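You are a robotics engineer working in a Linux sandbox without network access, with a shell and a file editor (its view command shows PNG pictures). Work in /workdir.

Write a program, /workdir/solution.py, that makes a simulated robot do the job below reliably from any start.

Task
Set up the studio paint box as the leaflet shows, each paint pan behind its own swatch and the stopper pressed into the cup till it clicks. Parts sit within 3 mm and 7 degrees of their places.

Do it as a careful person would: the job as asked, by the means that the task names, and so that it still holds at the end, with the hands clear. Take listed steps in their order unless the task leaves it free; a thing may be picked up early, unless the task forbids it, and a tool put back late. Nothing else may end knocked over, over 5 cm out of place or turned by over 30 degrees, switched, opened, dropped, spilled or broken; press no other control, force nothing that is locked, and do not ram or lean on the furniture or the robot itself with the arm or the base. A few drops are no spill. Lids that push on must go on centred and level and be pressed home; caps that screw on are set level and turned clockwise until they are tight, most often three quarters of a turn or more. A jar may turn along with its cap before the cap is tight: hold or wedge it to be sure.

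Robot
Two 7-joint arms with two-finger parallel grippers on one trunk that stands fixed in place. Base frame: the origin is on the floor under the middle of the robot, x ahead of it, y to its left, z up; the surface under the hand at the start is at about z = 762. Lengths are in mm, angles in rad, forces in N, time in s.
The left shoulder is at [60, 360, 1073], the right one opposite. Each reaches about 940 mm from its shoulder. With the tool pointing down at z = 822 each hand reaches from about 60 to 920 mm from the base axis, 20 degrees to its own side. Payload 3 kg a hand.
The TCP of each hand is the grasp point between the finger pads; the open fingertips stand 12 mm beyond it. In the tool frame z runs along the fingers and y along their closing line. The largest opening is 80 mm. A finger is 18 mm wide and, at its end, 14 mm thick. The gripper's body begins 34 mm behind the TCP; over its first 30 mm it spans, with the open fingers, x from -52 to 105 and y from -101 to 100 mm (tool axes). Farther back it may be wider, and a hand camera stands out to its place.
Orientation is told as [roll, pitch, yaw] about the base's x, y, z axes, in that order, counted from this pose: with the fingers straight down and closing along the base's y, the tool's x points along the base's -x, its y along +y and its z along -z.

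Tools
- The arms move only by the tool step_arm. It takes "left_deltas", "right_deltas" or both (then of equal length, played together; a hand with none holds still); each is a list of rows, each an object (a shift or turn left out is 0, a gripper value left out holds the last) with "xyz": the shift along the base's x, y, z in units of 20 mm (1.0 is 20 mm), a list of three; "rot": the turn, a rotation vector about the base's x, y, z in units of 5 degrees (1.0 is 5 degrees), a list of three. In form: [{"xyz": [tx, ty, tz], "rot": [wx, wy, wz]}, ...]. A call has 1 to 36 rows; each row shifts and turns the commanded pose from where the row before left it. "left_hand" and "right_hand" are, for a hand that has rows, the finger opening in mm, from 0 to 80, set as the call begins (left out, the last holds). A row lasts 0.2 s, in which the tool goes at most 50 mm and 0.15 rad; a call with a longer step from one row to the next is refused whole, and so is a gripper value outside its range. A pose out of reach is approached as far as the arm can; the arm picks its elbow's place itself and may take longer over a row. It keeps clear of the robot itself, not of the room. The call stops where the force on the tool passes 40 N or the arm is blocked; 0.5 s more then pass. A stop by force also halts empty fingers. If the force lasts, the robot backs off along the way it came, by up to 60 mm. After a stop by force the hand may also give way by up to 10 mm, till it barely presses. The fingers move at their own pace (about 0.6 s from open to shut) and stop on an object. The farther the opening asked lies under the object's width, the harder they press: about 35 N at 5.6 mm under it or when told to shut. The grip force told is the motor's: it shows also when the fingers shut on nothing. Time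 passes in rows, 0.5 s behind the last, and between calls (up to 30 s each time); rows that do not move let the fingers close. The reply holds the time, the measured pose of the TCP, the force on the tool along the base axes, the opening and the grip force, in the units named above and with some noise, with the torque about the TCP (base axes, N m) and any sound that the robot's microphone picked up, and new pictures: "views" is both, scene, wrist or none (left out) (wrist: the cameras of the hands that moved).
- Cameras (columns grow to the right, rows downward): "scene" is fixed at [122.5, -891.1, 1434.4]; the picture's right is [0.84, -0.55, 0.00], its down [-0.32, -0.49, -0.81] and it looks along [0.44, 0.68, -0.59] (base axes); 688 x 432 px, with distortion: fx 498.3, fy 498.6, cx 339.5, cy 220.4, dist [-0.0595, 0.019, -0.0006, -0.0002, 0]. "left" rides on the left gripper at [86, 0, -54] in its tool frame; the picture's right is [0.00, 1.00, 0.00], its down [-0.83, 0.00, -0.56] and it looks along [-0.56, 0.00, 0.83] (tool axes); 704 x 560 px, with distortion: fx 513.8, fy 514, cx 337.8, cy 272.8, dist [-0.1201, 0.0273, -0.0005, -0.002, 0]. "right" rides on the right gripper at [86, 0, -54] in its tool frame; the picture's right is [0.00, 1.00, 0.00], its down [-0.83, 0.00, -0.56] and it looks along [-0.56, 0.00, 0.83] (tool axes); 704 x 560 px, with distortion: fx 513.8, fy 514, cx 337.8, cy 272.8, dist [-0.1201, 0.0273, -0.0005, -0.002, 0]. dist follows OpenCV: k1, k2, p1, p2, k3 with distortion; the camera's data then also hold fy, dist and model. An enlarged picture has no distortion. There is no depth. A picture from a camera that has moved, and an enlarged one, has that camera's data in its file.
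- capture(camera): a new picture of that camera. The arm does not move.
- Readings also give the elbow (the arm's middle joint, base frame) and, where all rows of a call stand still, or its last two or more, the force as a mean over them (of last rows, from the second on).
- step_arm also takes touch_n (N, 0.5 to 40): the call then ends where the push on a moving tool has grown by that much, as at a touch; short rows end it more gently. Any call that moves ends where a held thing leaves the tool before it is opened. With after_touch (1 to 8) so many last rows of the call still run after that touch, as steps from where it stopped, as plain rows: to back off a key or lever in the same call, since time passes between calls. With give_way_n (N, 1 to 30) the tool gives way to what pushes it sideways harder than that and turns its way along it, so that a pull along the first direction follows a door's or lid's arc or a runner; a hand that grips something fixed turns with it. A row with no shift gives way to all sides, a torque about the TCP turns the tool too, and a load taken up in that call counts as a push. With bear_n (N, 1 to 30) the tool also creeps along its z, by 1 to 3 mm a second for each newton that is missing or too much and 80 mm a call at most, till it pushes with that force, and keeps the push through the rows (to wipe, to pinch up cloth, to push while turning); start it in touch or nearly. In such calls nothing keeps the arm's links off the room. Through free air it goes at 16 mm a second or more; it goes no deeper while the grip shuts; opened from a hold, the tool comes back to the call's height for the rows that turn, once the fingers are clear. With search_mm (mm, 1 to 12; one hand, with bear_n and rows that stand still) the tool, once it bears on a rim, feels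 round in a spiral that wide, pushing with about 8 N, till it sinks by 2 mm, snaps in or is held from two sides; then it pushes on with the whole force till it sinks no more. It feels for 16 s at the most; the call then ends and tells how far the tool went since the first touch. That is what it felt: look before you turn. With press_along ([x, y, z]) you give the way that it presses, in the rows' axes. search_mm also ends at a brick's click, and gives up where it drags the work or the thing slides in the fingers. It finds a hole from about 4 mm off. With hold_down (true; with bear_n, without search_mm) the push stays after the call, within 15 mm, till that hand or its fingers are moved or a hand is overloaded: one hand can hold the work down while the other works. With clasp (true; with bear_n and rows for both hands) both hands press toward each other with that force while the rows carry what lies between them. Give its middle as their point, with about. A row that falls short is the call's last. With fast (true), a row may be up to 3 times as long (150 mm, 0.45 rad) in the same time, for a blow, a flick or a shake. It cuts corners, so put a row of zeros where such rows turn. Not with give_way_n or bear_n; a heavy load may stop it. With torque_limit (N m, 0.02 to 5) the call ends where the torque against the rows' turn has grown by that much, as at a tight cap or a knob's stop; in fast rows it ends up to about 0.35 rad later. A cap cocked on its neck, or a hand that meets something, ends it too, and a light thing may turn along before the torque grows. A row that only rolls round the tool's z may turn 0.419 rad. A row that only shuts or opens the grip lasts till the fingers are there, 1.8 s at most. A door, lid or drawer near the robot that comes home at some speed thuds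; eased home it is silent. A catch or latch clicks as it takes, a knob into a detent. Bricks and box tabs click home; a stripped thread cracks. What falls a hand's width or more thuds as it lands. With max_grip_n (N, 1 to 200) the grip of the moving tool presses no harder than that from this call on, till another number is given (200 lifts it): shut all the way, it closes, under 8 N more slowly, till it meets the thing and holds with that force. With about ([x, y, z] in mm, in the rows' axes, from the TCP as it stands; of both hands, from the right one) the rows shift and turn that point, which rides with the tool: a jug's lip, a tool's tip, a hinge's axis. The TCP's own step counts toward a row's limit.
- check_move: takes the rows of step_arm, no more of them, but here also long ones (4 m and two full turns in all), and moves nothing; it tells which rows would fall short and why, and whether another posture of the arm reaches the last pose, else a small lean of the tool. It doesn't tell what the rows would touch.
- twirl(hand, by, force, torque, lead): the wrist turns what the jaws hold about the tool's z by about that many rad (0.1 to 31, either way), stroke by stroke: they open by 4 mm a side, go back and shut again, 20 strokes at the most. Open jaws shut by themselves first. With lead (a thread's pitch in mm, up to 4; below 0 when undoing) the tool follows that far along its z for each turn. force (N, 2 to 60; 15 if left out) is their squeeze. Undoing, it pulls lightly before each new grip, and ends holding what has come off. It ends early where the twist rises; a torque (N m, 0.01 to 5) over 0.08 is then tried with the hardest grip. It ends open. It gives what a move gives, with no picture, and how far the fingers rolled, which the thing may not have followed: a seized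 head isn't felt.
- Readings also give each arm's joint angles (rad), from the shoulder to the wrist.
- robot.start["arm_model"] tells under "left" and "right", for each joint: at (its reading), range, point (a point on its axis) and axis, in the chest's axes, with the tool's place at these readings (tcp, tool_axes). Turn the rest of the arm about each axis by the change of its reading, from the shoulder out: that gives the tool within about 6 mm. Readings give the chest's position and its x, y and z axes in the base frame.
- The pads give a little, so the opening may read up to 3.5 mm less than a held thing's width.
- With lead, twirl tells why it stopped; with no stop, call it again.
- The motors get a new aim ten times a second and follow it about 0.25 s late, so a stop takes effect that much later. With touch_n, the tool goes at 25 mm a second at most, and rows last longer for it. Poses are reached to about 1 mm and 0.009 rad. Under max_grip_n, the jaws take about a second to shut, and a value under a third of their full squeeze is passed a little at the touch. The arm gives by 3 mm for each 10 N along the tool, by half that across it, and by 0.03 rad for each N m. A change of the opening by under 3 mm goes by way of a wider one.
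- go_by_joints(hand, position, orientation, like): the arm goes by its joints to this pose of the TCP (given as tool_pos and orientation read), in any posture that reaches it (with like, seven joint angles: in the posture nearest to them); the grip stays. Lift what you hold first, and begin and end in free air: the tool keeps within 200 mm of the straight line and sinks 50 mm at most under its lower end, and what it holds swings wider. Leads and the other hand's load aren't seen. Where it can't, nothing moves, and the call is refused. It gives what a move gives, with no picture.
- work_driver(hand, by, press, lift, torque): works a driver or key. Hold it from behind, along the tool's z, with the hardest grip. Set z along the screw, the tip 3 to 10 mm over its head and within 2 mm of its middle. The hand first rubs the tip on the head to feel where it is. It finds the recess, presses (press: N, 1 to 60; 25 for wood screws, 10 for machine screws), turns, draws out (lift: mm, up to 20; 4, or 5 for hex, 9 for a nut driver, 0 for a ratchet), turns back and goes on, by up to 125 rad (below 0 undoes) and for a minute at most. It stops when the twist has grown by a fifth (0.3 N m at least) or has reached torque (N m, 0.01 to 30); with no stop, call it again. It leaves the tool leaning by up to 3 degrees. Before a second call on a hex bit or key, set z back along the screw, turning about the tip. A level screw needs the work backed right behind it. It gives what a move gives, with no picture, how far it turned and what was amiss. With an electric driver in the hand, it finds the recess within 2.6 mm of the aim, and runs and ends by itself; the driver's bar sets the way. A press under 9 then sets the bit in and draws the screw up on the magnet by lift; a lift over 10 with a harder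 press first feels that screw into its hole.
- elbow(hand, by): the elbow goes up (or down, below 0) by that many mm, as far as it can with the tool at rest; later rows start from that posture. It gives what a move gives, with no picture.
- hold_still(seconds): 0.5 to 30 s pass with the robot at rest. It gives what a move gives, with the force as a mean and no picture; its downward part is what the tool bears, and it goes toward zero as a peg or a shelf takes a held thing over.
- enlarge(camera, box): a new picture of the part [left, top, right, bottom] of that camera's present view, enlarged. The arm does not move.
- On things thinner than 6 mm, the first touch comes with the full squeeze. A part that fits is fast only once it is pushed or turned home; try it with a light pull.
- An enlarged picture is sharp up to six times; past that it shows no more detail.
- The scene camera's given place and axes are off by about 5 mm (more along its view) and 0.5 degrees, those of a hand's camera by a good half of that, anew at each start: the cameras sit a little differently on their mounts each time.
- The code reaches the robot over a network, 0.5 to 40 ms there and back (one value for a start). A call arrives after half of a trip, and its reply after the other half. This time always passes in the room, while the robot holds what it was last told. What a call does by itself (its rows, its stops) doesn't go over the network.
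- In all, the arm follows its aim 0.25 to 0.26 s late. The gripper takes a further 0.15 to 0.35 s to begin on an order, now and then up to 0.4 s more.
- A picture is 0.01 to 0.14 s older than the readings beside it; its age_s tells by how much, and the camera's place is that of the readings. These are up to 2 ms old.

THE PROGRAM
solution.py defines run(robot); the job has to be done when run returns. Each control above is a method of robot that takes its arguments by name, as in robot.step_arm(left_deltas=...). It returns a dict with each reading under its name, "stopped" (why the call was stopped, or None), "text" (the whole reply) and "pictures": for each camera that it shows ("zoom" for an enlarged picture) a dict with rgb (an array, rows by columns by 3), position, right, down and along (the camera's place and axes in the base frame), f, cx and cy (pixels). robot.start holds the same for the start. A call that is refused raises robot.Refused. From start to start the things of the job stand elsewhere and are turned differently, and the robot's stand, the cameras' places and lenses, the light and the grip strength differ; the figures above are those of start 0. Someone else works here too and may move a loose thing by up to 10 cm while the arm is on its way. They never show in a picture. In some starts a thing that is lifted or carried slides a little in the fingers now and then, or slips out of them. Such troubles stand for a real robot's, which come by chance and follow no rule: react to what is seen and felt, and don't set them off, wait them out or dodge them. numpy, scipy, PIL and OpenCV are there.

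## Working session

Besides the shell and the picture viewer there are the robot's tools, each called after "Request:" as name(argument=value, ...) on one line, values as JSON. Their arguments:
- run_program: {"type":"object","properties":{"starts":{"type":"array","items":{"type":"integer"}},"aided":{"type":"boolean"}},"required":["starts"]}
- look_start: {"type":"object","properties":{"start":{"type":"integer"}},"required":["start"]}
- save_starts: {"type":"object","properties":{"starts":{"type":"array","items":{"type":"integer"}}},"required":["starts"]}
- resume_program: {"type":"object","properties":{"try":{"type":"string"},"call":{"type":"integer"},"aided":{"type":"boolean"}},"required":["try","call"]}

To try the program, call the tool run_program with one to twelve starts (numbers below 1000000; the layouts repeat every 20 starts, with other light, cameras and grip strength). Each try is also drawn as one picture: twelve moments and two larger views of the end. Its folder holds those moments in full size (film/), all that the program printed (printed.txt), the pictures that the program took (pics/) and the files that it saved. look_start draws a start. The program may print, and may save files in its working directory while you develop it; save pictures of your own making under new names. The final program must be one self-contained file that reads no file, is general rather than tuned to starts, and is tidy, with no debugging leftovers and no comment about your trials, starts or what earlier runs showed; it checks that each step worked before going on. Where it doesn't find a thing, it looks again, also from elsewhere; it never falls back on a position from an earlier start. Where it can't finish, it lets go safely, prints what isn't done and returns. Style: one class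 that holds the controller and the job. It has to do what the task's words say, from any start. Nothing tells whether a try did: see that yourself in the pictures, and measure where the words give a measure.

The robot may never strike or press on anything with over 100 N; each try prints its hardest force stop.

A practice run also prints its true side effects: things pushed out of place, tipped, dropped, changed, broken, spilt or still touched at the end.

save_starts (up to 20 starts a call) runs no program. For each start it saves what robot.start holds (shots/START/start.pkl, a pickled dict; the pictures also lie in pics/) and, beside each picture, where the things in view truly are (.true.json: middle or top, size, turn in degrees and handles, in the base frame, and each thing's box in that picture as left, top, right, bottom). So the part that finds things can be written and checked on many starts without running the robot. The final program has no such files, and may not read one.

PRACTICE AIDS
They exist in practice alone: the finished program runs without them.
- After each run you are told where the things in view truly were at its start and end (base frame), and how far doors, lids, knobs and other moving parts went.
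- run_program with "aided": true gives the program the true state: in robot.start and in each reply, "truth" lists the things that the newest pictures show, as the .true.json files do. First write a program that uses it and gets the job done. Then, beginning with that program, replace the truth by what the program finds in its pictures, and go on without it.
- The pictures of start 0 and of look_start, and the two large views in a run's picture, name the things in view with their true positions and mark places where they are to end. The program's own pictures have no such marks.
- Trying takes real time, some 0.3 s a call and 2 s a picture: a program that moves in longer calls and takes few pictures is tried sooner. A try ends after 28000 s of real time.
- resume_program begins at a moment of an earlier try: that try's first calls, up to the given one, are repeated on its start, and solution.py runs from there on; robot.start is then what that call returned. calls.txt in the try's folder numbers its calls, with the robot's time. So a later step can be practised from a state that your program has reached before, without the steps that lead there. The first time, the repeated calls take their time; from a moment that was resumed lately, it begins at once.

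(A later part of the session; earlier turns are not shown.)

```bash
cd /workdir && sed -n 1080,1400p solution.py
```

```text
                else:
                    misses += 1

    def search(self, parts, targets, turns=(0, 50)):
        """Look at place after place until the given parts are found standing."""
        for turn, target in product(turns, targets):
            if any(part.pose is None for part in parts) and self.aim(target, 330, turn):
                self.scan(self.picture())

    def rummage(self, part, target):
        """Look round a place, square by square, for a part that has fallen over."""
        views, fits = self.survey(target, 280), []
        for shift in product((0, -80, 80), repeat=2) if views else []:
            fits += filter(None, [self.fit_tumbled(part, views, target + (*shift, 0), 42, 28)])
            if fits and fits[-1].merit > 0.7:
                break
        for fit in sorted(fits, key=lambda fit: -fit.merit)[:2]:
            if self.measure_tumbled(part, fit.pose):
                break

    def lookouts(self):
        return apply(self.box, [(u, v, -15) for u, v in LOOKOUTS])

    def find_again(self, part):
        """Look for a missing part round where it was last seen, and then everywhere."""
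        for shift in () if part.last_seen is None else ((0, 0), (0, 170), (0, -170), (-150, 0), (150, 0)):
            target = np.r_[part.last_seen[:2] + shift, self.box[2, 3] + 10]
            self.search([part], [target], (0, 70))
            if part.pose is None and part.shape.tumbled:
                self.rummage(part, target)
        self.search([part], self.lookouts())

    def forget(self, part):
        part.last_seen, part.pose, part.home = part.pose[:3, 3], None, False

    def lose(self, part, how):
        self.forget(part)
        raise Mishap(f"the {part.name} {how}")

    # ------------------------------------------------------------ planning

    def holds(self, part, T, floor, ways, ignoring=()):
        """For some pairs of arm and grip, the easiest clear way to have the fingers round a part that lies at T."""
        around, found = self.obstacles(floor, part, *ignoring), []
        turns = np.array(part.shape.turns)
        for arm, grip in ways:
            tools = T @ turns @ grip.pose
            above = (tools[:, 2, :3] @ corners(self.hand_solids(grip.width)).T).min(1) + tools[:, 2, 3] > floor
            strains = {k: self.strain(arm, tools[k]) + 3 * sum(alike(tools[k], tool) for tool in part.tried)
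                       for k in np.flatnonzero(above & (tools[:, 2, 2] < -0.6))}
            for cost, k, play in sorted((strain + (6 - play) / 2, k, play)
                                        for k, strain in strains.items() if strain < np.inf for play in (6, 4, 2.5)):
                opening = min(grip.width + 2 * play, 80)
                if all(apart(moved(self.hand_solids(opening), backed(tools[k], by)), around, 0.7)
                       for by in (0, 15, 30, LOOK_BACK)):
                    found.append(Record(arm=arm, grip=grip, turn=turns[k], tool=tools[k], opening=opening,
                                        cost=cost + grip.cost))
                    break
        return sorted(found, key=lambda hold: hold.cost)

    def carry(self, part, holds, T, floor):
        """The easiest way, if any, to have the part at T with the same arm and grip as one of some holds."""
        ends = self.holds(part, T, floor, [(hold.arm, hold.grip) for hold in holds])
        return min((Record(pick=hold, put=end, cost=hold.cost + end.cost, spot=None)
                    for hold in holds for end in ends if end.arm is hold.arm and end.grip is hold.grip),
                   key=lambda carry: carry.cost, default=None)

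    def free_spots(self, part, lean):
        """Poses on the table with room round them, the part leaning by some angle; those on its way come first."""
        around, seat = self.surroundings(part), self.box @ part.seat
        places = sorted((pose(apply(self.box, (u, v, -BOX_HEIGHT))) for u, v in SPOTS),
                        key=lambda place: distance(place, part.pose) + distance(place, seat))
        attitudes = [pose(**{axis: side * lean}) for axis in ("roll", "pitch") for side in (-1, 1)] if lean else STAY
        for place, yaw, attitude in product(places, (0, 60, -60), attitudes):
            spot = place @ pose(yaw=heading(seat) + yaw) @ attitude
            spot = raised(spot, self.table - lowest(part.shape.solids, spot))
            if apart(moved(part.shape.solids, spot), around, 20):
                yield spot

    def relay(self, part, picks, puts=None):
        """How to set a part down on a free spot: upright and in reach of some puts, or else nearer upright."""
        present = 15 * round(tilt(part.pose) / 15) if part.shape.tumbled else 0
        for lean in range(max(present - 90, 0), present + 1, 15):
            plans = []
            for spot in self.free_spots(part, lean):
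                plan = self.carry(part, picks, spot, self.table - 1)
                onward = self.carry(part, puts, spot, self.table - 1) if plan and puts and not lean else plan
                if onward:
                    plan.spot = spot
                    plan.cost += onward.cost + distance(spot, part.pose) / 200
                    plans.append(plan)
                if len(plans) == 10:
                    break
            if plans:
                return min(plans, key=lambda plan: plan.cost)
        return None

    def plan(self, part, aside=False, ignoring=()):
        """How to move a part: to its seat if one grip does it, else to a spot where it is gripped anew."""
        shape, lying = part.shape, part.pose
        if tilt(lying) < 3:
            lying = pose(lying[:3, 3], heading(lying))
        floor = min(lowest(shape.solids, lying), self.table + 10) - 1
        seat = raised(self.box @ part.seat, 3 if shape is BRUSH else 0.5)
        puts = self.holds(part, seat, self.table, product(self.arms, shape.grips))[:4]
        for grips in ([shape.grips] if tilt(lying) < 30 else []) + [shape.grips + shape.spare_grips]:
            picks = self.holds(part, lying, floor, product(self.arms, grips), ignoring)
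            plans = [None if aside else self.carry(part, picks, seat, self.table)]
            if picks and puts and (plans[0] is None or plans[0].cost > 12):
                plans.append(self.relay(part, picks, None if aside else puts))
            if any(plans):
                return min(filter(None, plans), key=lambda plan: plan.cost)
        return None

    # ------------------------------------------------------------ handling

    def approach(self, pick):
        self.use(pick.arm)
        self.travel(backed(pick.tool, LOOK_BACK), 80 if self.opening < 70 else None)

    def grasp(self, part, aside):
        """Plan a part's move, look at it closely and take it. Gives the plan."""
        plan = self.plan(part, aside)
        if plan and not has_fallen(part.shape, part.pose):      # a fallen one has just been seen from three sides
            self.approach(plan.pick)
            if not self.measure(part, part.pose):
                self.lose(part, "is not where it was")
            plan = self.plan(part, aside)
        if plan is None:
            return None
        pick = plan.pick
        part.tried.append(pick.tool)
        self.approach(pick)
        if distance(self.tool, backed(pick.tool, LOOK_BACK)) > 10:
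            raise Mishap(f"the arm does not reach the {part.name}")
        if distance(self.tool, self.arm.seen_from) > 30:
            self.picture()                      # for the hand's exact pose
        top = apply(inv(pick.tool) @ part.pose, corners(part.shape.solids))[:, 2].min()
        over = backed(pick.tool, FINGERTIP - top + 6)
        self.move(backed(pick.tool, LOOK_BACK - 10), over, stride=20, opening=pick.opening)
        self.settle(over, 0.8)
        touched = self.feel(pick.tool, 2)
        if distance(self.tool, pick.tool) > 3.5:
            self.lose(part, "cannot be reached round")
        push = max(self.reply[self.arm.name + "_contact_force"][2], 0)
        if touched or push > 1.5:
            self.move(raised(self.tool, 1 + YIELD * push), rest=0)
        self.set_fingers(0)
        if not -4 < self.opening - pick.grip.width < 2:
            self.set_fingers(pick.opening)
            self.lose(part, "is not between the fingers")
        part.hold, part.width, part.home, self.load = inv(pick.grip.pose), self.opening, False, part
        part.tried.clear()
        part.pose = self.tool @ part.hold
        return plan

    def aloft(self, part, T, least=0):
        """The tool pose that holds the part at carrying height over T."""
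        return raised(T, max(self.box[2, 3] + CARRY - lowest(part.shape.solids, T), least)) @ inv(part.hold)

    def lift(self, part):
        if self.move(raised(self.tool, 10), self.aloft(part, part.pose, 20), stride=10, rest=0):
            raise Mishap(f"the {part.name} does not come up")

    def check_box(self, part, turn):
        """With the part on its way, measure the box from over the labels nearest its seat."""
        tool = self.aloft(part, self.box @ part.seat @ turn, 20)
        u, v, _ = apply(inv(self.box), tool[:3, 3])
        shift = self.box[:3, :3] @ (np.clip(u, -116, 25) - u, np.clip(v, -46, 0) - v, 0)
        self.travel(pose(shift) @ tool)
        if not self.see_box(self.picture()):
            self.find_box([self.arm])

    def lower(self, part, T):
        """Bring the part over T and down by touch. Gives how far over T it has stopped."""
        def tool(height):
            return raised(T @ inv(part.hold), height)

        self.travel(self.aloft(part, T, HOVER + 6))
        self.feel(tool(HOVER), 5)
        self.measure_in_fingers(part)
        self.settle(tool(POCKET_DEPTH + 3), 0.5)
        self.feel(tool(-3))
        return part.pose[2, 3] - T[2, 3]

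    def press(self):
        """Push the stopper home. Tells whether it has clicked."""
        for force in (15, 30):
            self.step([{"xyz": [0, 0, 0]}] * (force // 2), bear_n=force)
            if "snap" in self.sounds or "click" in self.sounds:
                return True
        return False

    def let_go(self, opening):
        self.load = None
        self.set_fingers(opening)
        self.move(backed(self.tool, 20), backed(self.tool, LOOK_BACK), stride=10, rest=2)

    def sits_right(self, part):
        """Whether a part, as last measured, is in its seat."""
        seat = self.box @ part.seat
        askew = min(max(angle((seat @ turn)[:3, k], part.pose[:3, k]) for k in part.shape.axes)
                    for turn in part.shape.turns)
        off = gap(seat, part.pose)
        return norm(off[:2]) < 2.2 and abs(off[2]) < 3 and askew < 5

    def set_down(self, part, plan):
        """Put the part on a spot. One that is let go leaning falls onto its next side and has to be found again."""
        spot = plan.spot @ plan.put.turn
        self.travel(self.aloft(part, spot, 20))
        self.feel(raised(spot @ inv(part.hold), 10), 5)
        self.feel(raised(spot @ inv(part.hold), -6))
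        self.let_go(min(plan.put.opening, part.width + 9))
        if tilt(plan.spot) > 1 or not self.measure(part, part.pose):
            self.forget(part)

    def seat(self, part, plan):
        """Put the part in its seat and see that it sits right."""
        self.sounds = ""
        for _ in range(3):
            self.check_box(part, plan.put.turn)
            if self.lower(part, self.box @ part.seat @ plan.put.turn) < (7 if part.shape is STOPPER else 4):
                break
            self.lift(part)
        else:
            raise Mishap(f"the {part.name} does not go into its seat")
        fast = part.shape is not STOPPER or self.press()
        self.let_go(min(plan.put.opening, part.width + 9))
        if not self.measure(part, part.pose):
            self.lose(part, "is not where it was let go")
        part.home = fast and self.sits_right(part)

    def transfer(self, part, aside=False):
        """Move a part once. Tells whether there was a way to."""
        plan = self.grasp(part, aside)
        if plan:
            self.lift(part)
            (self.seat if plan.spot is None else self.set_down)(part, plan)
        return plan is not None

    def clear_round(self, part):
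        """Move aside a loose neighbour that keeps the hand from a part. Tells whether there was one."""
        loose = [other for other in self.parts if other is not part and other.pose is not None and not other.home]
        loose = sorted(loose, key=lambda other: distance(other.pose, part.pose))[:3]
        return any(self.plan(part, ignoring=group) and any(self.transfer(other, aside=True) for other in group)
                   for group in [[other] for other in loose] + [loose])

    def make_safe(self):
        """Set down what the hand holds and draw the hand back."""
        part = self.load
        if part:
            self.lift(part)
            held = Record(arm=self.arm, grip=Record(pose=inv(part.hold), width=part.width, cost=0), cost=0)
            plan = self.relay(part, [held])
            if plan:
                self.set_down(part, plan)
            else:
                self.feel(raised(self.tool, self.table - 3 - lowest(part.shape.solids, part.pose)), 2)
                self.let_go(min(part.width + 9, 80))
                self.forget(part)
        room = lowest(self.hand_solids(self.opening), self.tool) - self.table
        if room < 75:
            self.move(raised(self.tool, 75 - room), stride=15)

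    def bring_home(self, part):
        for _ in range(12):
            try:
                self.make_safe()
                if part.pose is None:
                    self.find_again(part)
                if part.pose is None:
                    break
                if not (self.transfer(part) or self.clear_round(part)):
                    self.lose(part, "cannot be gripped where it lies")
            except Mishap as trouble:
                print("Trying again:", trouble)
            if part.home:
                return
        raise Mishap(f"the {part.name} cannot be put in its place")

    # ------------------------------------------------------------ before and after

    def get_ready(self):
        self.find_box([self.arms[0]])
        self.table = self.box[2, 3] - BOX_HEIGHT
        self.find_leaflet()
        for arm in self.arms:
            self.use(arm)
            self.calibrate()
            self.table = self.box[2, 3] - BOX_HEIGHT
        self.search(self.parts, self.lookouts())

    def inspect(self):
        """Look at every part once more; the cup is told by the stopper in it. Tells whether all are in their seats."""
        if not (self.aim(apply(self.box, (0, 20, 0)), 320) and self.see_box(self.picture())):
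            self.find_box()
        for part in self.parts[::-1]:
            if part is self.cup and self.stopper.home:
                continue
            if not self.measure(part, self.box @ part.seat):
                self.forget(part)
            part.home = part.pose is not None and self.sits_right(part)
        return all(part.home for part in self.parts)

    def stand_back(self):
        for action in (self.make_safe, self.park):
            try:
                action()
            except (Mishap, self.robot.Refused) as trouble:
                print("While standing back:", trouble)


def run(robot):
    PaintBoxJob(robot).run()
```

Request:
run_program(starts=[5000,5001,5002,5003,5004,5005,5006,5007,5008,5009])

```text
start 5000: the program ran to its end; ended at 533 s after 372 calls; force stops 0; side effects: none; picture: runs/014_start5000/film.png
truly, at the start (base frame, mm): studio paint box middle [520.0, -186.0, 781.0], turned -87.0 degrees; yellow paint pan middle [509.0, -446.0, 778.0], turned -87.0 degrees; orange paint pan middle [509.0, 66.0, 778.0], turned -92.0 degrees; red paint pan middle [575.0, 12.0, 778.0], turned -90.0 degrees; pink paint pan middle [509.0, 174.0, 778.0], turned -95.0 degrees; purple paint pan middle [509.0, -554.0, 778.0], turned -95.0 degrees; blue paint pan middle [575.0, 120.0, 778.0], turned -93.0 degrees; teal paint pan middle [510.0, 3.0, 778.0], turned 36.0 degrees; green paint pan middle [509.0, -500.0, 778.0], turned -91.0 degrees; beige paint pan middle [575.0, 66.0, 778.0], turned -86.0 degrees; brown paint pan middle [509.0, -392.0, 778.0], turned -94.0 degrees; black paint pan middle [491.0, 126.0, 778.0], turned 102.0 degrees; white paint pan middle [575.0, 174.0, 778.0], turned -89.0 degrees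; mixing dish middle [682.0, -549.0, 776.0], turned -125.0 degrees; water cup middle [602.0, -483.0, 789.0], turned -90.0 degrees; studio paintbrush middle [635.0, 90.0, 782.0], turned 180.0 degrees
truly, at the end (base frame, mm): studio paint box middle [520.0, -186.0, 781.0], turned -87.0 degrees; yellow paint pan middle [532.0, -69.0, 786.0], turned -87.0 degrees; orange paint pan middle [533.0, -100.0, 786.0], turned -87.0 degrees; red paint pan middle [535.0, -130.0, 786.0], turned -87.0 degrees; pink paint pan middle [537.0, -161.0, 786.0], turned -87.0 degrees; purple paint pan middle [538.0, -193.0, 786.0], turned -87.0 degrees; blue paint pan middle [539.0, -224.0, 786.0], turned -87.0 degrees; teal paint pan middle [469.0, -72.0, 785.0], turned 93.0 degrees; green paint pan middle [470.0, -103.0, 785.0], turned -87.0 degrees; beige paint pan middle [472.0, -134.0, 785.0], turned -87.0 degrees; brown paint pan middle [472.0, -165.0, 785.0], turned -87.0 degrees; black paint pan middle [475.0, -196.0, 785.0], turned 93.0 degrees; white paint pan middle [476.0, -227.0, 785.0], turned -87.0 degrees; mixing dish middle [475.0, -286.0, 785.0], turned -87.0 degrees; water cup middle [543.0, -283.0, 797.0], turned -71.0 degrees; studio paintbrush middle [587.0, -143.0, 799.0], turned -176.0 degrees
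The paint box is set up.

start 5001: the program ran to its end; ended at 515 s after 361 calls; force stops 0; side effects: none; picture: runs/014_start5001/film.png
truly, at the start (base frame, mm): studio paint box middle [619.0, -246.0, 781.0], turned -90.0 degrees; yellow paint pan middle [540.0, -501.0, 778.0], turned 133.0 degrees; orange paint pan middle [559.0, 16.0, 778.0], turned -92.0 degrees; red paint pan middle [625.0, -38.0, 778.0], turned -90.0 degrees; pink paint pan middle [559.0, 124.0, 778.0], turned -95.0 degrees; purple paint pan middle [548.0, -598.0, 778.0], turned 9.0 degrees; blue paint pan middle [625.0, 70.0, 778.0], turned -93.0 degrees; teal paint pan middle [559.0, -38.0, 778.0], turned -85.0 degrees; green paint pan middle [559.0, -550.0, 778.0], turned -91.0 degrees; beige paint pan middle [625.0, 16.0, 778.0], turned -86.0 degrees; brown paint pan middle [559.0, -442.0, 778.0], turned -94.0 degrees; black paint pan middle [559.0, 70.0, 778.0], turned -88.0 degrees; white paint pan middle [622.0, 141.0, 778.0], turned -77.0 degrees; mixing dish middle [662.0, -447.0, 779.0], turned 57.0 degrees; water cup middle [652.0, -533.0, 789.0], turned -90.0 degrees; studio paintbrush middle [685.0, 40.0, 782.0], turned 180.0 degrees
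truly, at the end (base frame, mm): studio paint box middle [619.0, -246.0, 781.0], turned -90.0 degrees; yellow paint pan middle [636.0, -130.0, 787.0], turned 91.0 degrees; orange paint pan middle [637.0, -161.0, 787.0], turned -90.0 degrees; red paint pan middle [637.0, -193.0, 787.0], turned -90.0 degrees; pink paint pan middle [637.0, -223.0, 787.0], turned -89.0 degrees; purple paint pan middle [638.0, -254.0, 787.0], turned -90.0 degrees; blue paint pan middle [637.0, -285.0, 787.0], turned -90.0 degrees; teal paint pan middle [572.0, -131.0, 787.0], turned -90.0 degrees; green paint pan middle [572.0, -161.0, 787.0], turned -89.0 degrees; beige paint pan middle [573.0, -193.0, 787.0], turned -90.0 degrees; brown paint pan middle [573.0, -224.0, 787.0], turned -90.0 degrees; black paint pan middle [574.0, -255.0, 787.0], turned -90.0 degrees; white paint pan middle [574.0, -286.0, 787.0], turned -91.0 degrees; mixing dish middle [569.0, -344.0, 787.0], turned 90.0 degrees; water cup middle [638.0, -345.0, 797.0], turned -74.0 degrees; studio paintbrush middle [689.0, -207.0, 799.0], turned -180.0 degrees
The paint box is set up.

start 5002: the program ran to its end; ended at 548 s after 361 calls; force stops 0; side effects: none; picture: runs/014_start5002/film.png
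truly, at the start (base frame, mm): studio paint box middle [608.0, -131.0, 781.0], turned -89.0 degrees; yellow paint pan middle [559.0, -396.0, 778.0], turned -87.0 degrees; orange paint pan middle [559.0, 116.0, 778.0], turned -92.0 degrees; red paint pan middle [625.0, 62.0, 778.0], turned -90.0 degrees; pink paint pan middle [559.0, 224.0, 778.0], turned -95.0 degrees; purple paint pan middle [559.0, -504.0, 778.0], turned -95.0 degrees; blue paint pan middle [625.0, 170.0, 778.0], turned -93.0 degrees; teal paint pan middle [559.0, 62.0, 778.0], turned -85.0 degrees; green paint pan middle [559.0, -450.0, 778.0], turned -91.0 degrees; beige paint pan middle [625.0, 116.0, 778.0], turned -86.0 degrees; brown paint pan middle [559.0, -342.0, 778.0], turned -94.0 degrees; black paint pan middle [559.0, 170.0, 778.0], turned -88.0 degrees; white paint pan middle [625.0, 224.0, 778.0], turned -89.0 degrees; mixing dish middle [655.0, -367.0, 779.0], turned -177.0 degrees; water cup middle [652.0, -433.0, 789.0], turned -90.0 degrees; studio paintbrush middle [685.0, 140.0, 782.0], turned 180.0 degrees
truly, at the end (base frame, mm): studio paint box middle [608.0, -131.0, 781.0], turned -89.0 degrees; yellow paint pan middle [624.0, -15.0, 786.0], turned -89.0 degrees; orange paint pan middle [625.0, -46.0, 786.0], turned -89.0 degrees; red paint pan middle [625.0, -76.0, 786.0], turned -89.0 degrees; pink paint pan middle [626.0, -108.0, 786.0], turned -89.0 degrees; blue paint pan middle [628.0, -169.0, 786.0], turned -89.0 degrees; teal paint pan middle [560.0, -16.0, 786.0], turned -89.0 degrees; green paint pan middle [561.0, -46.0, 786.0], turned -89.0 degrees; beige paint pan middle [561.0, -78.0, 786.0], turned -89.0 degrees; brown paint pan middle [562.0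, -108.0, 786.0], turned -89.0 degrees; black paint pan middle [562.0, -140.0, 786.0], turned -89.0 degrees; white paint pan middle [564.0, -171.0, 786.0], turned -89.0 degrees; mixing dish middle [560.0, -230.0, 787.0], turned -89.0 degrees; water cup middle [629.0, -229.0, 797.0], turned -73.0 degrees; studio paintbrush middle [678.0, -90.0, 798.0], turned -179.0 degrees; cup stopper middle [629.0, -229.0, 822.0], turned -59.0 degrees
The paint box is set up.

start 5003: the program ran to its end; ended at 555 s after 370 calls; force stops 0; side effects: none; picture: runs/014_start5003/film.png
truly, at the start (base frame, mm): studio paint box middle [635.0, -189.0, 781.0], turned -90.0 degrees; yellow paint pan middle [609.0, -446.0, 778.0], turned -87.0 degrees; orange paint pan middle [609.0, 66.0, 778.0], turned -92.0 degrees; red paint pan middle [675.0, 12.0, 778.0], turned -90.0 degrees; pink paint pan middle [609.0, 174.0, 778.0], turned -95.0 degrees; purple paint pan middle [627.0, -548.0, 778.0], turned -128.0 degrees; blue paint pan middle [675.0, 120.0, 778.0], turned -93.0 degrees; teal paint pan middle [609.0, 12.0, 778.0], turned -85.0 degrees; green paint pan middle [609.0, -500.0, 778.0], turned -91.0 degrees; beige paint pan middle [675.0, 66.0, 778.0], turned -86.0 degrees; brown paint pan middle [609.0, -392.0, 778.0], turned -94.0 degrees; black paint pan middle [609.0, 120.0, 778.0], turned -88.0 degrees; white paint pan middle [675.0, 174.0, 778.0], turned -89.0 degrees; mixing dish middle [843.0, -560.0, 771.0], turned -94.0 degrees; water cup middle [702.0, -483.0, 789.0], turned -90.0 degrees; studio paintbrush middle [735.0, 90.0, 782.0], turned 180.0 degrees
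truly, at the end (base frame, mm): studio paint box middle [635.0, -189.0, 781.0], turned -90.0 degrees; yellow paint pan middle [653.0, -72.0, 786.0], turned -90.0 degrees; orange paint pan middle [652.0, -103.0, 786.0], turned -90.0 degrees; red paint pan middle [653.0, -135.0, 786.0], turned -90.0 degrees; pink paint pan middle [653.0, -165.0, 786.0], turned -90.0 degrees; purple paint pan middle [653.0, -196.0, 786.0], turned -90.0 degrees; blue paint pan middle [653.0, -227.0, 786.0], turned -90.0 degrees; teal paint pan middle [589.0, -73.0, 785.0], turned -90.0 degrees; green paint pan middle [589.0, -103.0, 785.0], turned -90.0 degrees; beige paint pan middle [589.0, -135.0, 785.0], turned -90.0 degrees; brown paint pan middle [589.0, -165.0, 785.0], turned -90.0 degrees; black paint pan middle [589.0, -196.0, 785.0], turned -90.0 degrees; white paint pan middle [589.0, -228.0, 785.0], turned -90.0 degrees; mixing dish middle [585.0, -287.0, 785.0], turned -90.0 degrees; water cup middle [653.0, -287.0, 797.0], turned -75.0 degrees; studio paintbrush middle [705.0, -149.0, 799.0], turned -179.0 degrees
The paint box is set up.

start 5004: the program ran to its end; ended at 547 s after 386 calls; force stops 0; side effects: none; picture: runs/014_start5004/film.png
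truly, at the start (base frame, mm): studio paint box middle [701.0, -238.0, 781.0], turned -92.0 degrees; yellow paint pan middle [659.0, -496.0, 778.0], turned -87.0 degrees; orange paint pan middle [659.0, 16.0, 778.0], turned -92.0 degrees; red paint pan middle [725.0, -38.0, 778.0], turned -90.0 degrees; pink paint pan middle [659.0, 124.0, 778.0], turned -95.0 degrees; purple paint pan middle [659.0, -604.0, 778.0], turned -95.0 degrees; blue paint pan middle [719.0, 58.0, 778.0], turned 96.0 degrees; teal paint pan middle [659.0, -38.0, 778.0], turned -85.0 degrees; green paint pan middle [659.0, -550.0, 778.0], turned -91.0 degrees; beige paint pan middle [725.0, 16.0, 778.0], turned -86.0 degrees; brown paint pan middle [666.0, -427.0, 778.0], turned 39.0 degrees; black paint pan middle [659.0, 70.0, 778.0], turned -88.0 degrees; white paint pan middle [725.0, 124.0, 778.0], turned -89.0 degrees; mixing dish middle [775.0, -429.0, 779.0], turned 1.0 degrees; water cup middle [752.0, -533.0, 789.0], turned -90.0 degrees; studio paintbrush middle [785.0, 40.0, 782.0], turned -180.0 degrees
truly, at the end (base frame, mm): studio paint box middle [700.0, -238.0, 782.0], turned -92.0 degrees; yellow paint pan middle [722.0, -123.0, 788.0], turned -92.0 degrees; orange paint pan middle [721.0, -155.0, 788.0], turned -91.0 degrees; red paint pan middle [720.0, -185.0, 787.0], turned -92.0 degrees; pink paint pan middle [719.0, -216.0, 787.0], turned -92.0 degrees; purple paint pan middle [719.0, -247.0, 787.0], turned -92.0 degrees; blue paint pan middle [718.0, -278.0, 787.0], turned 89.0 degrees; teal paint pan middle [658.0, -121.0, 787.0], turned -92.0 degrees; green paint pan middle [657.0, -152.0, 786.0], turned -91.0 degrees; beige paint pan middle [656.0,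 -183.0, 786.0], turned -91.0 degrees; brown paint pan middle [655.0, -214.0, 786.0], turned 88.0 degrees; black paint pan middle [654.0, -245.0, 786.0], turned -92.0 degrees; white paint pan middle [653.0, -276.0, 785.0], turned -92.0 degrees; mixing dish middle [648.0, -335.0, 785.0], turned 88.0 degrees; water cup middle [715.0, -337.0, 797.0], turned -76.0 degrees; studio paintbrush middle [771.0, -201.0, 800.0], turned 178.0 degrees
The paint box is set up.

start 5005: the program ran to its end; ended at 730 s after 460 calls; force stops 0; side effects: none; picture: runs/014_start5005/film.png
truly, at the start (base frame, mm): studio paint box middle [751.0, -186.0, 781.0], turned -91.0 degrees; yellow paint pan middle [709.0, -446.0, 778.0], turned -87.0 degrees; orange paint pan middle [709.0, 66.0, 778.0], turned -92.0 degrees; red paint pan middle [775.0, 12.0, 778.0], turned -90.0 degrees; pink paint pan middle [709.0, 174.0, 778.0], turned -95.0 degrees; purple paint pan middle [709.0, -554.0, 778.0], turned -95.0 degrees; blue paint pan middle [775.0, 120.0, 778.0], turned -93.0 degrees; teal paint pan middle [709.0, 12.0, 778.0], turned -85.0 degrees; green paint pan middle [709.0, -500.0, 778.0], turned -91.0 degrees; beige paint pan middle [775.0, 66.0, 778.0], turned -86.0 degrees; brown paint pan middle [709.0, -392.0, 778.0], turned -94.0 degrees; black paint pan middle [709.0, 120.0, 778.0], turned -88.0 degrees; white paint pan middle [775.0, 174.0, 778.0], turned -89.0 degrees; mixing dish middle [807.0, -380.0, 779.0], turned -37.0 degrees; water cup middle [802.0, -483.0, 789.0], turned -90.0 degrees; studio paintbrush middle [835.0, 90.0, 782.0], turned 180.0 degrees
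truly, at the end (base frame, mm): studio paint box middle [751.0, -186.0, 781.0], turned -91.0 degrees; yellow paint pan middle [771.0, -70.0, 787.0], turned -91.0 degrees; orange paint pan middle [771.0, -101.0, 787.0], turned -91.0 degrees; red paint pan middle [770.0, -132.0, 787.0], turned -91.0 degrees; pink paint pan middle [770.0, -163.0, 787.0], turned -91.0 degrees; purple paint pan middle [769.0, -194.0, 787.0], turned -91.0 degrees; blue paint pan middle [768.0, -226.0, 787.0], turned -91.0 degrees; teal paint pan middle [707.0, -69.0, 786.0], turned -91.0 degrees; green paint pan middle [706.0, -100.0, 786.0], turned -91.0 degrees; beige paint pan middle [706.0, -131.0, 786.0], turned -92.0 degrees; brown paint pan middle [706.0, -161.0, 786.0], turned -91.0 degrees; black paint pan middle [705.0, -193.0, 786.0], turned -91.0 degrees; white paint pan middle [704.0, -224.0, 786.0], turned -92.0 degrees; mixing dish middle [699.0, -283.0, 787.0], turned 89.0 degrees; water cup middle [768.0, -284.0, 797.0], turned -76.0 degrees; studio paintbrush middle [822.0, -148.0, 799.0], turned 179.0 degrees
The paint box is set up.

start 5006: the program ran to its end; ended at 552 s after 394 calls; force stops 0; side effects: none; picture: runs/014_start5006/film.png
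truly, at the start (base frame, mm): studio paint box middle [567.0, -190.0, 781.0], turned -90.0 degrees; yellow paint pan middle [509.0, -446.0, 778.0], turned -87.0 degrees; orange paint pan middle [509.0, 66.0, 778.0], turned -92.0 degrees; red paint pan middle [575.0, -4.0, 778.0], turned -118.0 degrees; pink paint pan middle [509.0, 174.0, 778.0], turned -95.0 degrees; purple paint pan middle [509.0, -554.0, 778.0], turned -95.0 degrees; blue paint pan middle [575.0, 120.0, 778.0], turned -93.0 degrees; teal paint pan middle [509.0, 12.0, 778.0], turned -85.0 degrees; green paint pan middle [516.0, -496.0, 778.0], turned -41.0 degrees; beige paint pan middle [575.0, 66.0, 778.0], turned -86.0 degrees; brown paint pan middle [509.0, -392.0, 778.0], turned -94.0 degrees; black paint pan middle [509.0, 120.0, 778.0], turned -88.0 degrees; white paint pan middle [575.0, 174.0, 778.0], turned -89.0 degrees; mixing dish middle [594.0, -383.0, 779.0], turned 54.0 degrees; water cup middle [622.0, -477.0, 789.0], turned -12.0 degrees; studio paintbrush middle [635.0, 90.0, 782.0], turned 180.0 degrees
truly, at the end (base frame, mm): studio paint box middle [568.0, -190.0, 781.0], turned -90.0 degrees; yellow paint pan middle [586.0, -74.0, 787.0], turned -90.0 degrees; orange paint pan middle [587.0, -104.0, 787.0], turned -90.0 degrees; red paint pan middle [587.0, -136.0, 787.0], turned -90.0 degrees; pink paint pan middle [586.0, -167.0, 787.0], turned -90.0 degrees; purple paint pan middle [585.0, -197.0, 787.0], turned -90.0 degrees; blue paint pan middle [585.0, -229.0, 787.0], turned -91.0 degrees; teal paint pan middle [522.0, -74.0, 787.0], turned -90.0 degrees; beige paint pan middle [522.0, -135.0, 787.0], turned -90.0 degrees; black paint pan middle [522.0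, -197.0, 787.0], turned -90.0 degrees; white paint pan middle [522.0, -228.0, 787.0], turned -90.0 degrees; mixing dish middle [518.0, -287.0, 787.0], turned 90.0 degrees; water cup middle [585.0, -288.0, 797.0], turned 17.0 degrees; studio paintbrush middle [639.0, -150.0, 799.0], turned 180.0 degrees; cup stopper middle [585.0, -288.0, 822.0], turned -61.0 degrees; water cup board middle [567.0, -473.0, 766.0], turned -90.0 degrees
Trying again: the orange pan is not between the fingers
The paint box is set up.

start 5007: the program ran to its end; ended at 715 s after 478 calls; force stops 0; side effects: none; picture: runs/014_start5007/film.png
truly, at the start (base frame, mm): studio paint box middle [714.0, -201.0, 781.0], turned -89.0 degrees; yellow paint pan middle [659.0, -446.0, 778.0], turned -87.0 degrees; orange paint pan middle [659.0, 66.0, 778.0], turned -92.0 degrees; red paint pan middle [725.0, 12.0, 778.0], turned -90.0 degrees; pink paint pan middle [659.0, 174.0, 778.0], turned -95.0 degrees; purple paint pan middle [659.0, -554.0, 778.0], turned -95.0 degrees; blue paint pan middle [725.0, 120.0, 778.0], turned -93.0 degrees; teal paint pan middle [659.0, 12.0, 778.0], turned -85.0 degrees; green paint pan middle [639.0, -502.0, 778.0], turned 172.0 degrees; beige paint pan middle [725.0, 66.0, 778.0], turned -86.0 degrees; brown paint pan middle [659.0, -392.0, 778.0], turned -94.0 degrees; black paint pan middle [659.0, 120.0, 778.0], turned -88.0 degrees; white paint pan middle [725.0, 174.0, 778.0], turned -89.0 degrees; mixing dish middle [736.0, -406.0, 779.0], turned -159.0 degrees; water cup middle [752.0, -483.0, 789.0], turned -90.0 degrees; studio paintbrush middle [785.0, 90.0, 782.0], turned 180.0 degrees
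truly, at the end (base frame, mm): studio paint box middle [714.0, -201.0, 781.0], turned -89.0 degrees; yellow paint pan middle [730.0, -85.0, 787.0], turned -89.0 degrees; orange paint pan middle [730.0, -115.0, 787.0], turned -89.0 degrees; red paint pan middle [731.0, -146.0, 787.0], turned -89.0 degrees; pink paint pan middle [732.0, -177.0, 787.0], turned -89.0 degrees; purple paint pan middle [732.0, -209.0, 787.0], turned -89.0 degrees; blue paint pan middle [733.0, -239.0, 787.0], turned -88.0 degrees; teal paint pan middle [665.0, -86.0, 787.0], turned -89.0 degrees; green paint pan middle [666.0, -116.0, 787.0], turned -89.0 degrees; beige paint pan middle [667.0, -148.0, 787.0], turned -89.0 degrees; brown paint pan middle [668.0, -179.0, 787.0], turned -89.0 degrees; black paint pan middle [668.0, -209.0, 787.0], turned -89.0 degrees; white paint pan middle [669.0, -241.0, 787.0], turned -90.0 degrees; mixing dish middle [666.0, -300.0, 787.0], turned -89.0 degrees; water cup middle [734.0, -299.0, 797.0], turned -74.0 degrees; studio paintbrush middle [783.0, -159.0, 799.0], turned -178.0 degrees
Trying again: the purple pan slipped out of the fingers
Trying again: the teal pan slipped out of the fingers
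The paint box is set up.

start 5008: the program ran to its end; ended at 587 s after 427 calls; force stops 0; side effects: none; picture: runs/014_start5008/film.png
truly, at the start (base frame, mm): studio paint box middle [663.0, -235.0, 781.0], turned -92.0 degrees; yellow paint pan middle [611.0, -481.0, 778.0], turned -86.0 degrees; orange paint pan middle [609.0, 16.0, 778.0], turned -92.0 degrees; red paint pan middle [675.0, -38.0, 778.0], turned -90.0 degrees; pink paint pan middle [609.0, 124.0, 778.0], turned -95.0 degrees; purple paint pan middle [612.0, -589.0, 778.0], turned -94.0 degrees; blue paint pan middle [691.0, 71.0, 778.0], turned -45.0 degrees; teal paint pan middle [609.0, -38.0, 778.0], turned -85.0 degrees; green paint pan middle [602.0, -541.0, 778.0], turned -63.0 degrees; beige paint pan middle [675.0, 16.0, 778.0], turned -86.0 degrees; brown paint pan middle [611.0, -427.0, 778.0], turned -93.0 degrees; black paint pan middle [609.0, 70.0, 778.0], turned -88.0 degrees; white paint pan middle [675.0, 124.0, 778.0], turned -89.0 degrees; mixing dish middle [704.0, -439.0, 779.0], turned -89.0 degrees; water cup middle [704.0, -517.0, 789.0], turned -89.0 degrees; studio paintbrush middle [735.0, 40.0, 782.0], turned 180.0 degrees
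truly, at the end (base frame, mm): studio paint box middle [664.0, -235.0, 781.0], turned -91.0 degrees; yellow paint pan middle [684.0, -119.0, 787.0], turned -91.0 degrees; orange paint pan middle [684.0, -151.0, 787.0], turned -91.0 degrees; red paint pan middle [683.0, -181.0, 787.0], turned -91.0 degrees; pink paint pan middle [683.0, -213.0, 787.0], turned -91.0 degrees; purple paint pan middle [682.0, -243.0, 787.0], turned -91.0 degrees; blue paint pan middle [681.0, -275.0, 787.0], turned -91.0 degrees; teal paint pan middle [620.0, -119.0, 787.0], turned -91.0 degrees; green paint pan middle [619.0, -149.0, 787.0], turned 89.0 degrees; beige paint pan middle [619.0, -180.0, 787.0], turned -91.0 degrees; brown paint pan middle [618.0, -211.0, 787.0], turned -91.0 degrees; black paint pan middle [618.0, -242.0, 787.0], turned -91.0 degrees; white paint pan middle [617.0, -273.0, 787.0], turned -91.0 degrees; mixing dish middle [612.0, -332.0, 787.0], turned -91.0 degrees; water cup middle [680.0, -334.0, 797.0], turned -75.0 degrees; studio paintbrush middle [735.0, -198.0, 799.0], turned 179.0 degrees
Trying again: the blue pan slipped out of the fingers
Trying again: the blue pan slipped out of the fingers
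The paint box is set up.

start 5009: the program ran to its end; ended at 540 s after 401 calls; force stops 0; side effects: none; picture: runs/014_start5009/film.png
truly, at the start (base frame, mm): studio paint box middle [606.0, -196.0, 781.0], turned -93.0 degrees; yellow paint pan middle [559.0, -446.0, 778.0], turned -87.0 degrees; orange paint pan middle [559.0, 66.0, 778.0], turned -92.0 degrees; red paint pan middle [643.0, -5.0, 778.0], turned -176.0 degrees; pink paint pan middle [559.0, 174.0, 778.0], turned -95.0 degrees; purple paint pan middle [559.0, -554.0, 778.0], turned -95.0 degrees; blue paint pan middle [641.0, 125.0, 778.0], turned 128.0 degrees; teal paint pan middle [559.0, 12.0, 778.0], turned -85.0 degrees; green paint pan middle [559.0, -500.0, 778.0], turned -91.0 degrees; beige paint pan middle [625.0, 66.0, 778.0], turned -86.0 degrees; brown paint pan middle [559.0, -392.0, 778.0], turned -94.0 degrees; black paint pan middle [559.0, 120.0, 778.0], turned -88.0 degrees; white paint pan middle [625.0, 174.0, 778.0], turned -89.0 degrees; mixing dish middle [655.0, -380.0, 779.0], turned -7.0 degrees; water cup middle [652.0, -483.0, 789.0], turned -90.0 degrees; studio paintbrush middle [685.0, 90.0, 782.0], turned 180.0 degrees
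truly, at the end (base frame, mm): studio paint box middle [606.0, -197.0, 781.0], turned -92.0 degrees; yellow paint pan middle [628.0, -81.0, 787.0], turned -93.0 degrees; orange paint pan middle [627.0, -113.0, 787.0], turned -92.0 degrees; red paint pan middle [627.0, -143.0, 787.0], turned -92.0 degrees; pink paint pan middle [626.0, -174.0, 787.0], turned -92.0 degrees; purple paint pan middle [624.0, -205.0, 787.0], turned -92.0 degrees; blue paint pan middle [623.0, -236.0, 787.0], turned 88.0 degrees; teal paint pan middle [565.0, -78.0, 787.0], turned -92.0 degrees; beige paint pan middle [562.0, -141.0, 787.0], turned -92.0 degrees; black paint pan middle [560.0, -203.0, 787.0], turned -92.0 degrees; white paint pan middle [559.0, -234.0, 787.0], turned -92.0 degrees; mixing dish middle [553.0, -292.0, 787.0], turned 88.0 degrees; water cup middle [621.0, -296.0, 797.0], turned -62.0 degrees; studio paintbrush middle [678.0, -160.0, 799.0], turned 178.0 degrees; cup stopper middle [621.0, -296.0, 822.0], turned -62.0 degrees; water cup board middle [617.0, -473.0, 766.0], turned -90.0 degrees
The paint box is set up.
```

```bash
cd /workdir/dev && cat ends.py && python ends.py 014 && ls ../runs/014_start5006
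```

```text
# ends.py runprefix...  : the last wide picture of each try, rectified on the box top
from lib import *
ims=[]
for d in sorted(sum((glob.glob(f'/workdir/runs/{a}*') for a in sys.argv[1:]),[])):
    F=sorted((f for f in glob.glob(d+'/pics/*.png') if 'zoom' not in f and 'scene' not in f),key=lambda f:int(f.split('/')[-1].split('_')[0])); f=F[-1]
    j=json.load(open(f[:-3]+'json')); j['rgb']=cv2.imread(f)[...,::-1].copy(); v=camera_of(j); v.fingers=[]
    g=sightings(BOX,v,762+25,3); fit=max((refine(BOX,s.pose,[v]) for s in g),key=lambda f:f.score)
    X,Y=np.meshgrid(np.arange(-160,160,.8),np.arange(115,-95,-.8)); uv=project(v,apply(fit.pose,np.dstack([X,Y,0*X+9])))
    im=np.ascontiguousarray(gam(sample(j['rgb'],uv),.6)); cv2.putText(im,d.split('start')[-1],(4,18),0,.6,(0,255,0),2); ims.append(im)
while len(ims)%5: ims.append(0*ims[0])
cv2.imwrite('/workdir/dev/out/a.png',np.vstack([np.hstack(ims[k:k+5]) for k in range(0,len(ims),5)])[...,::-1])
calls.txt
film
film.png
pics
printed.txt
solution.py
```

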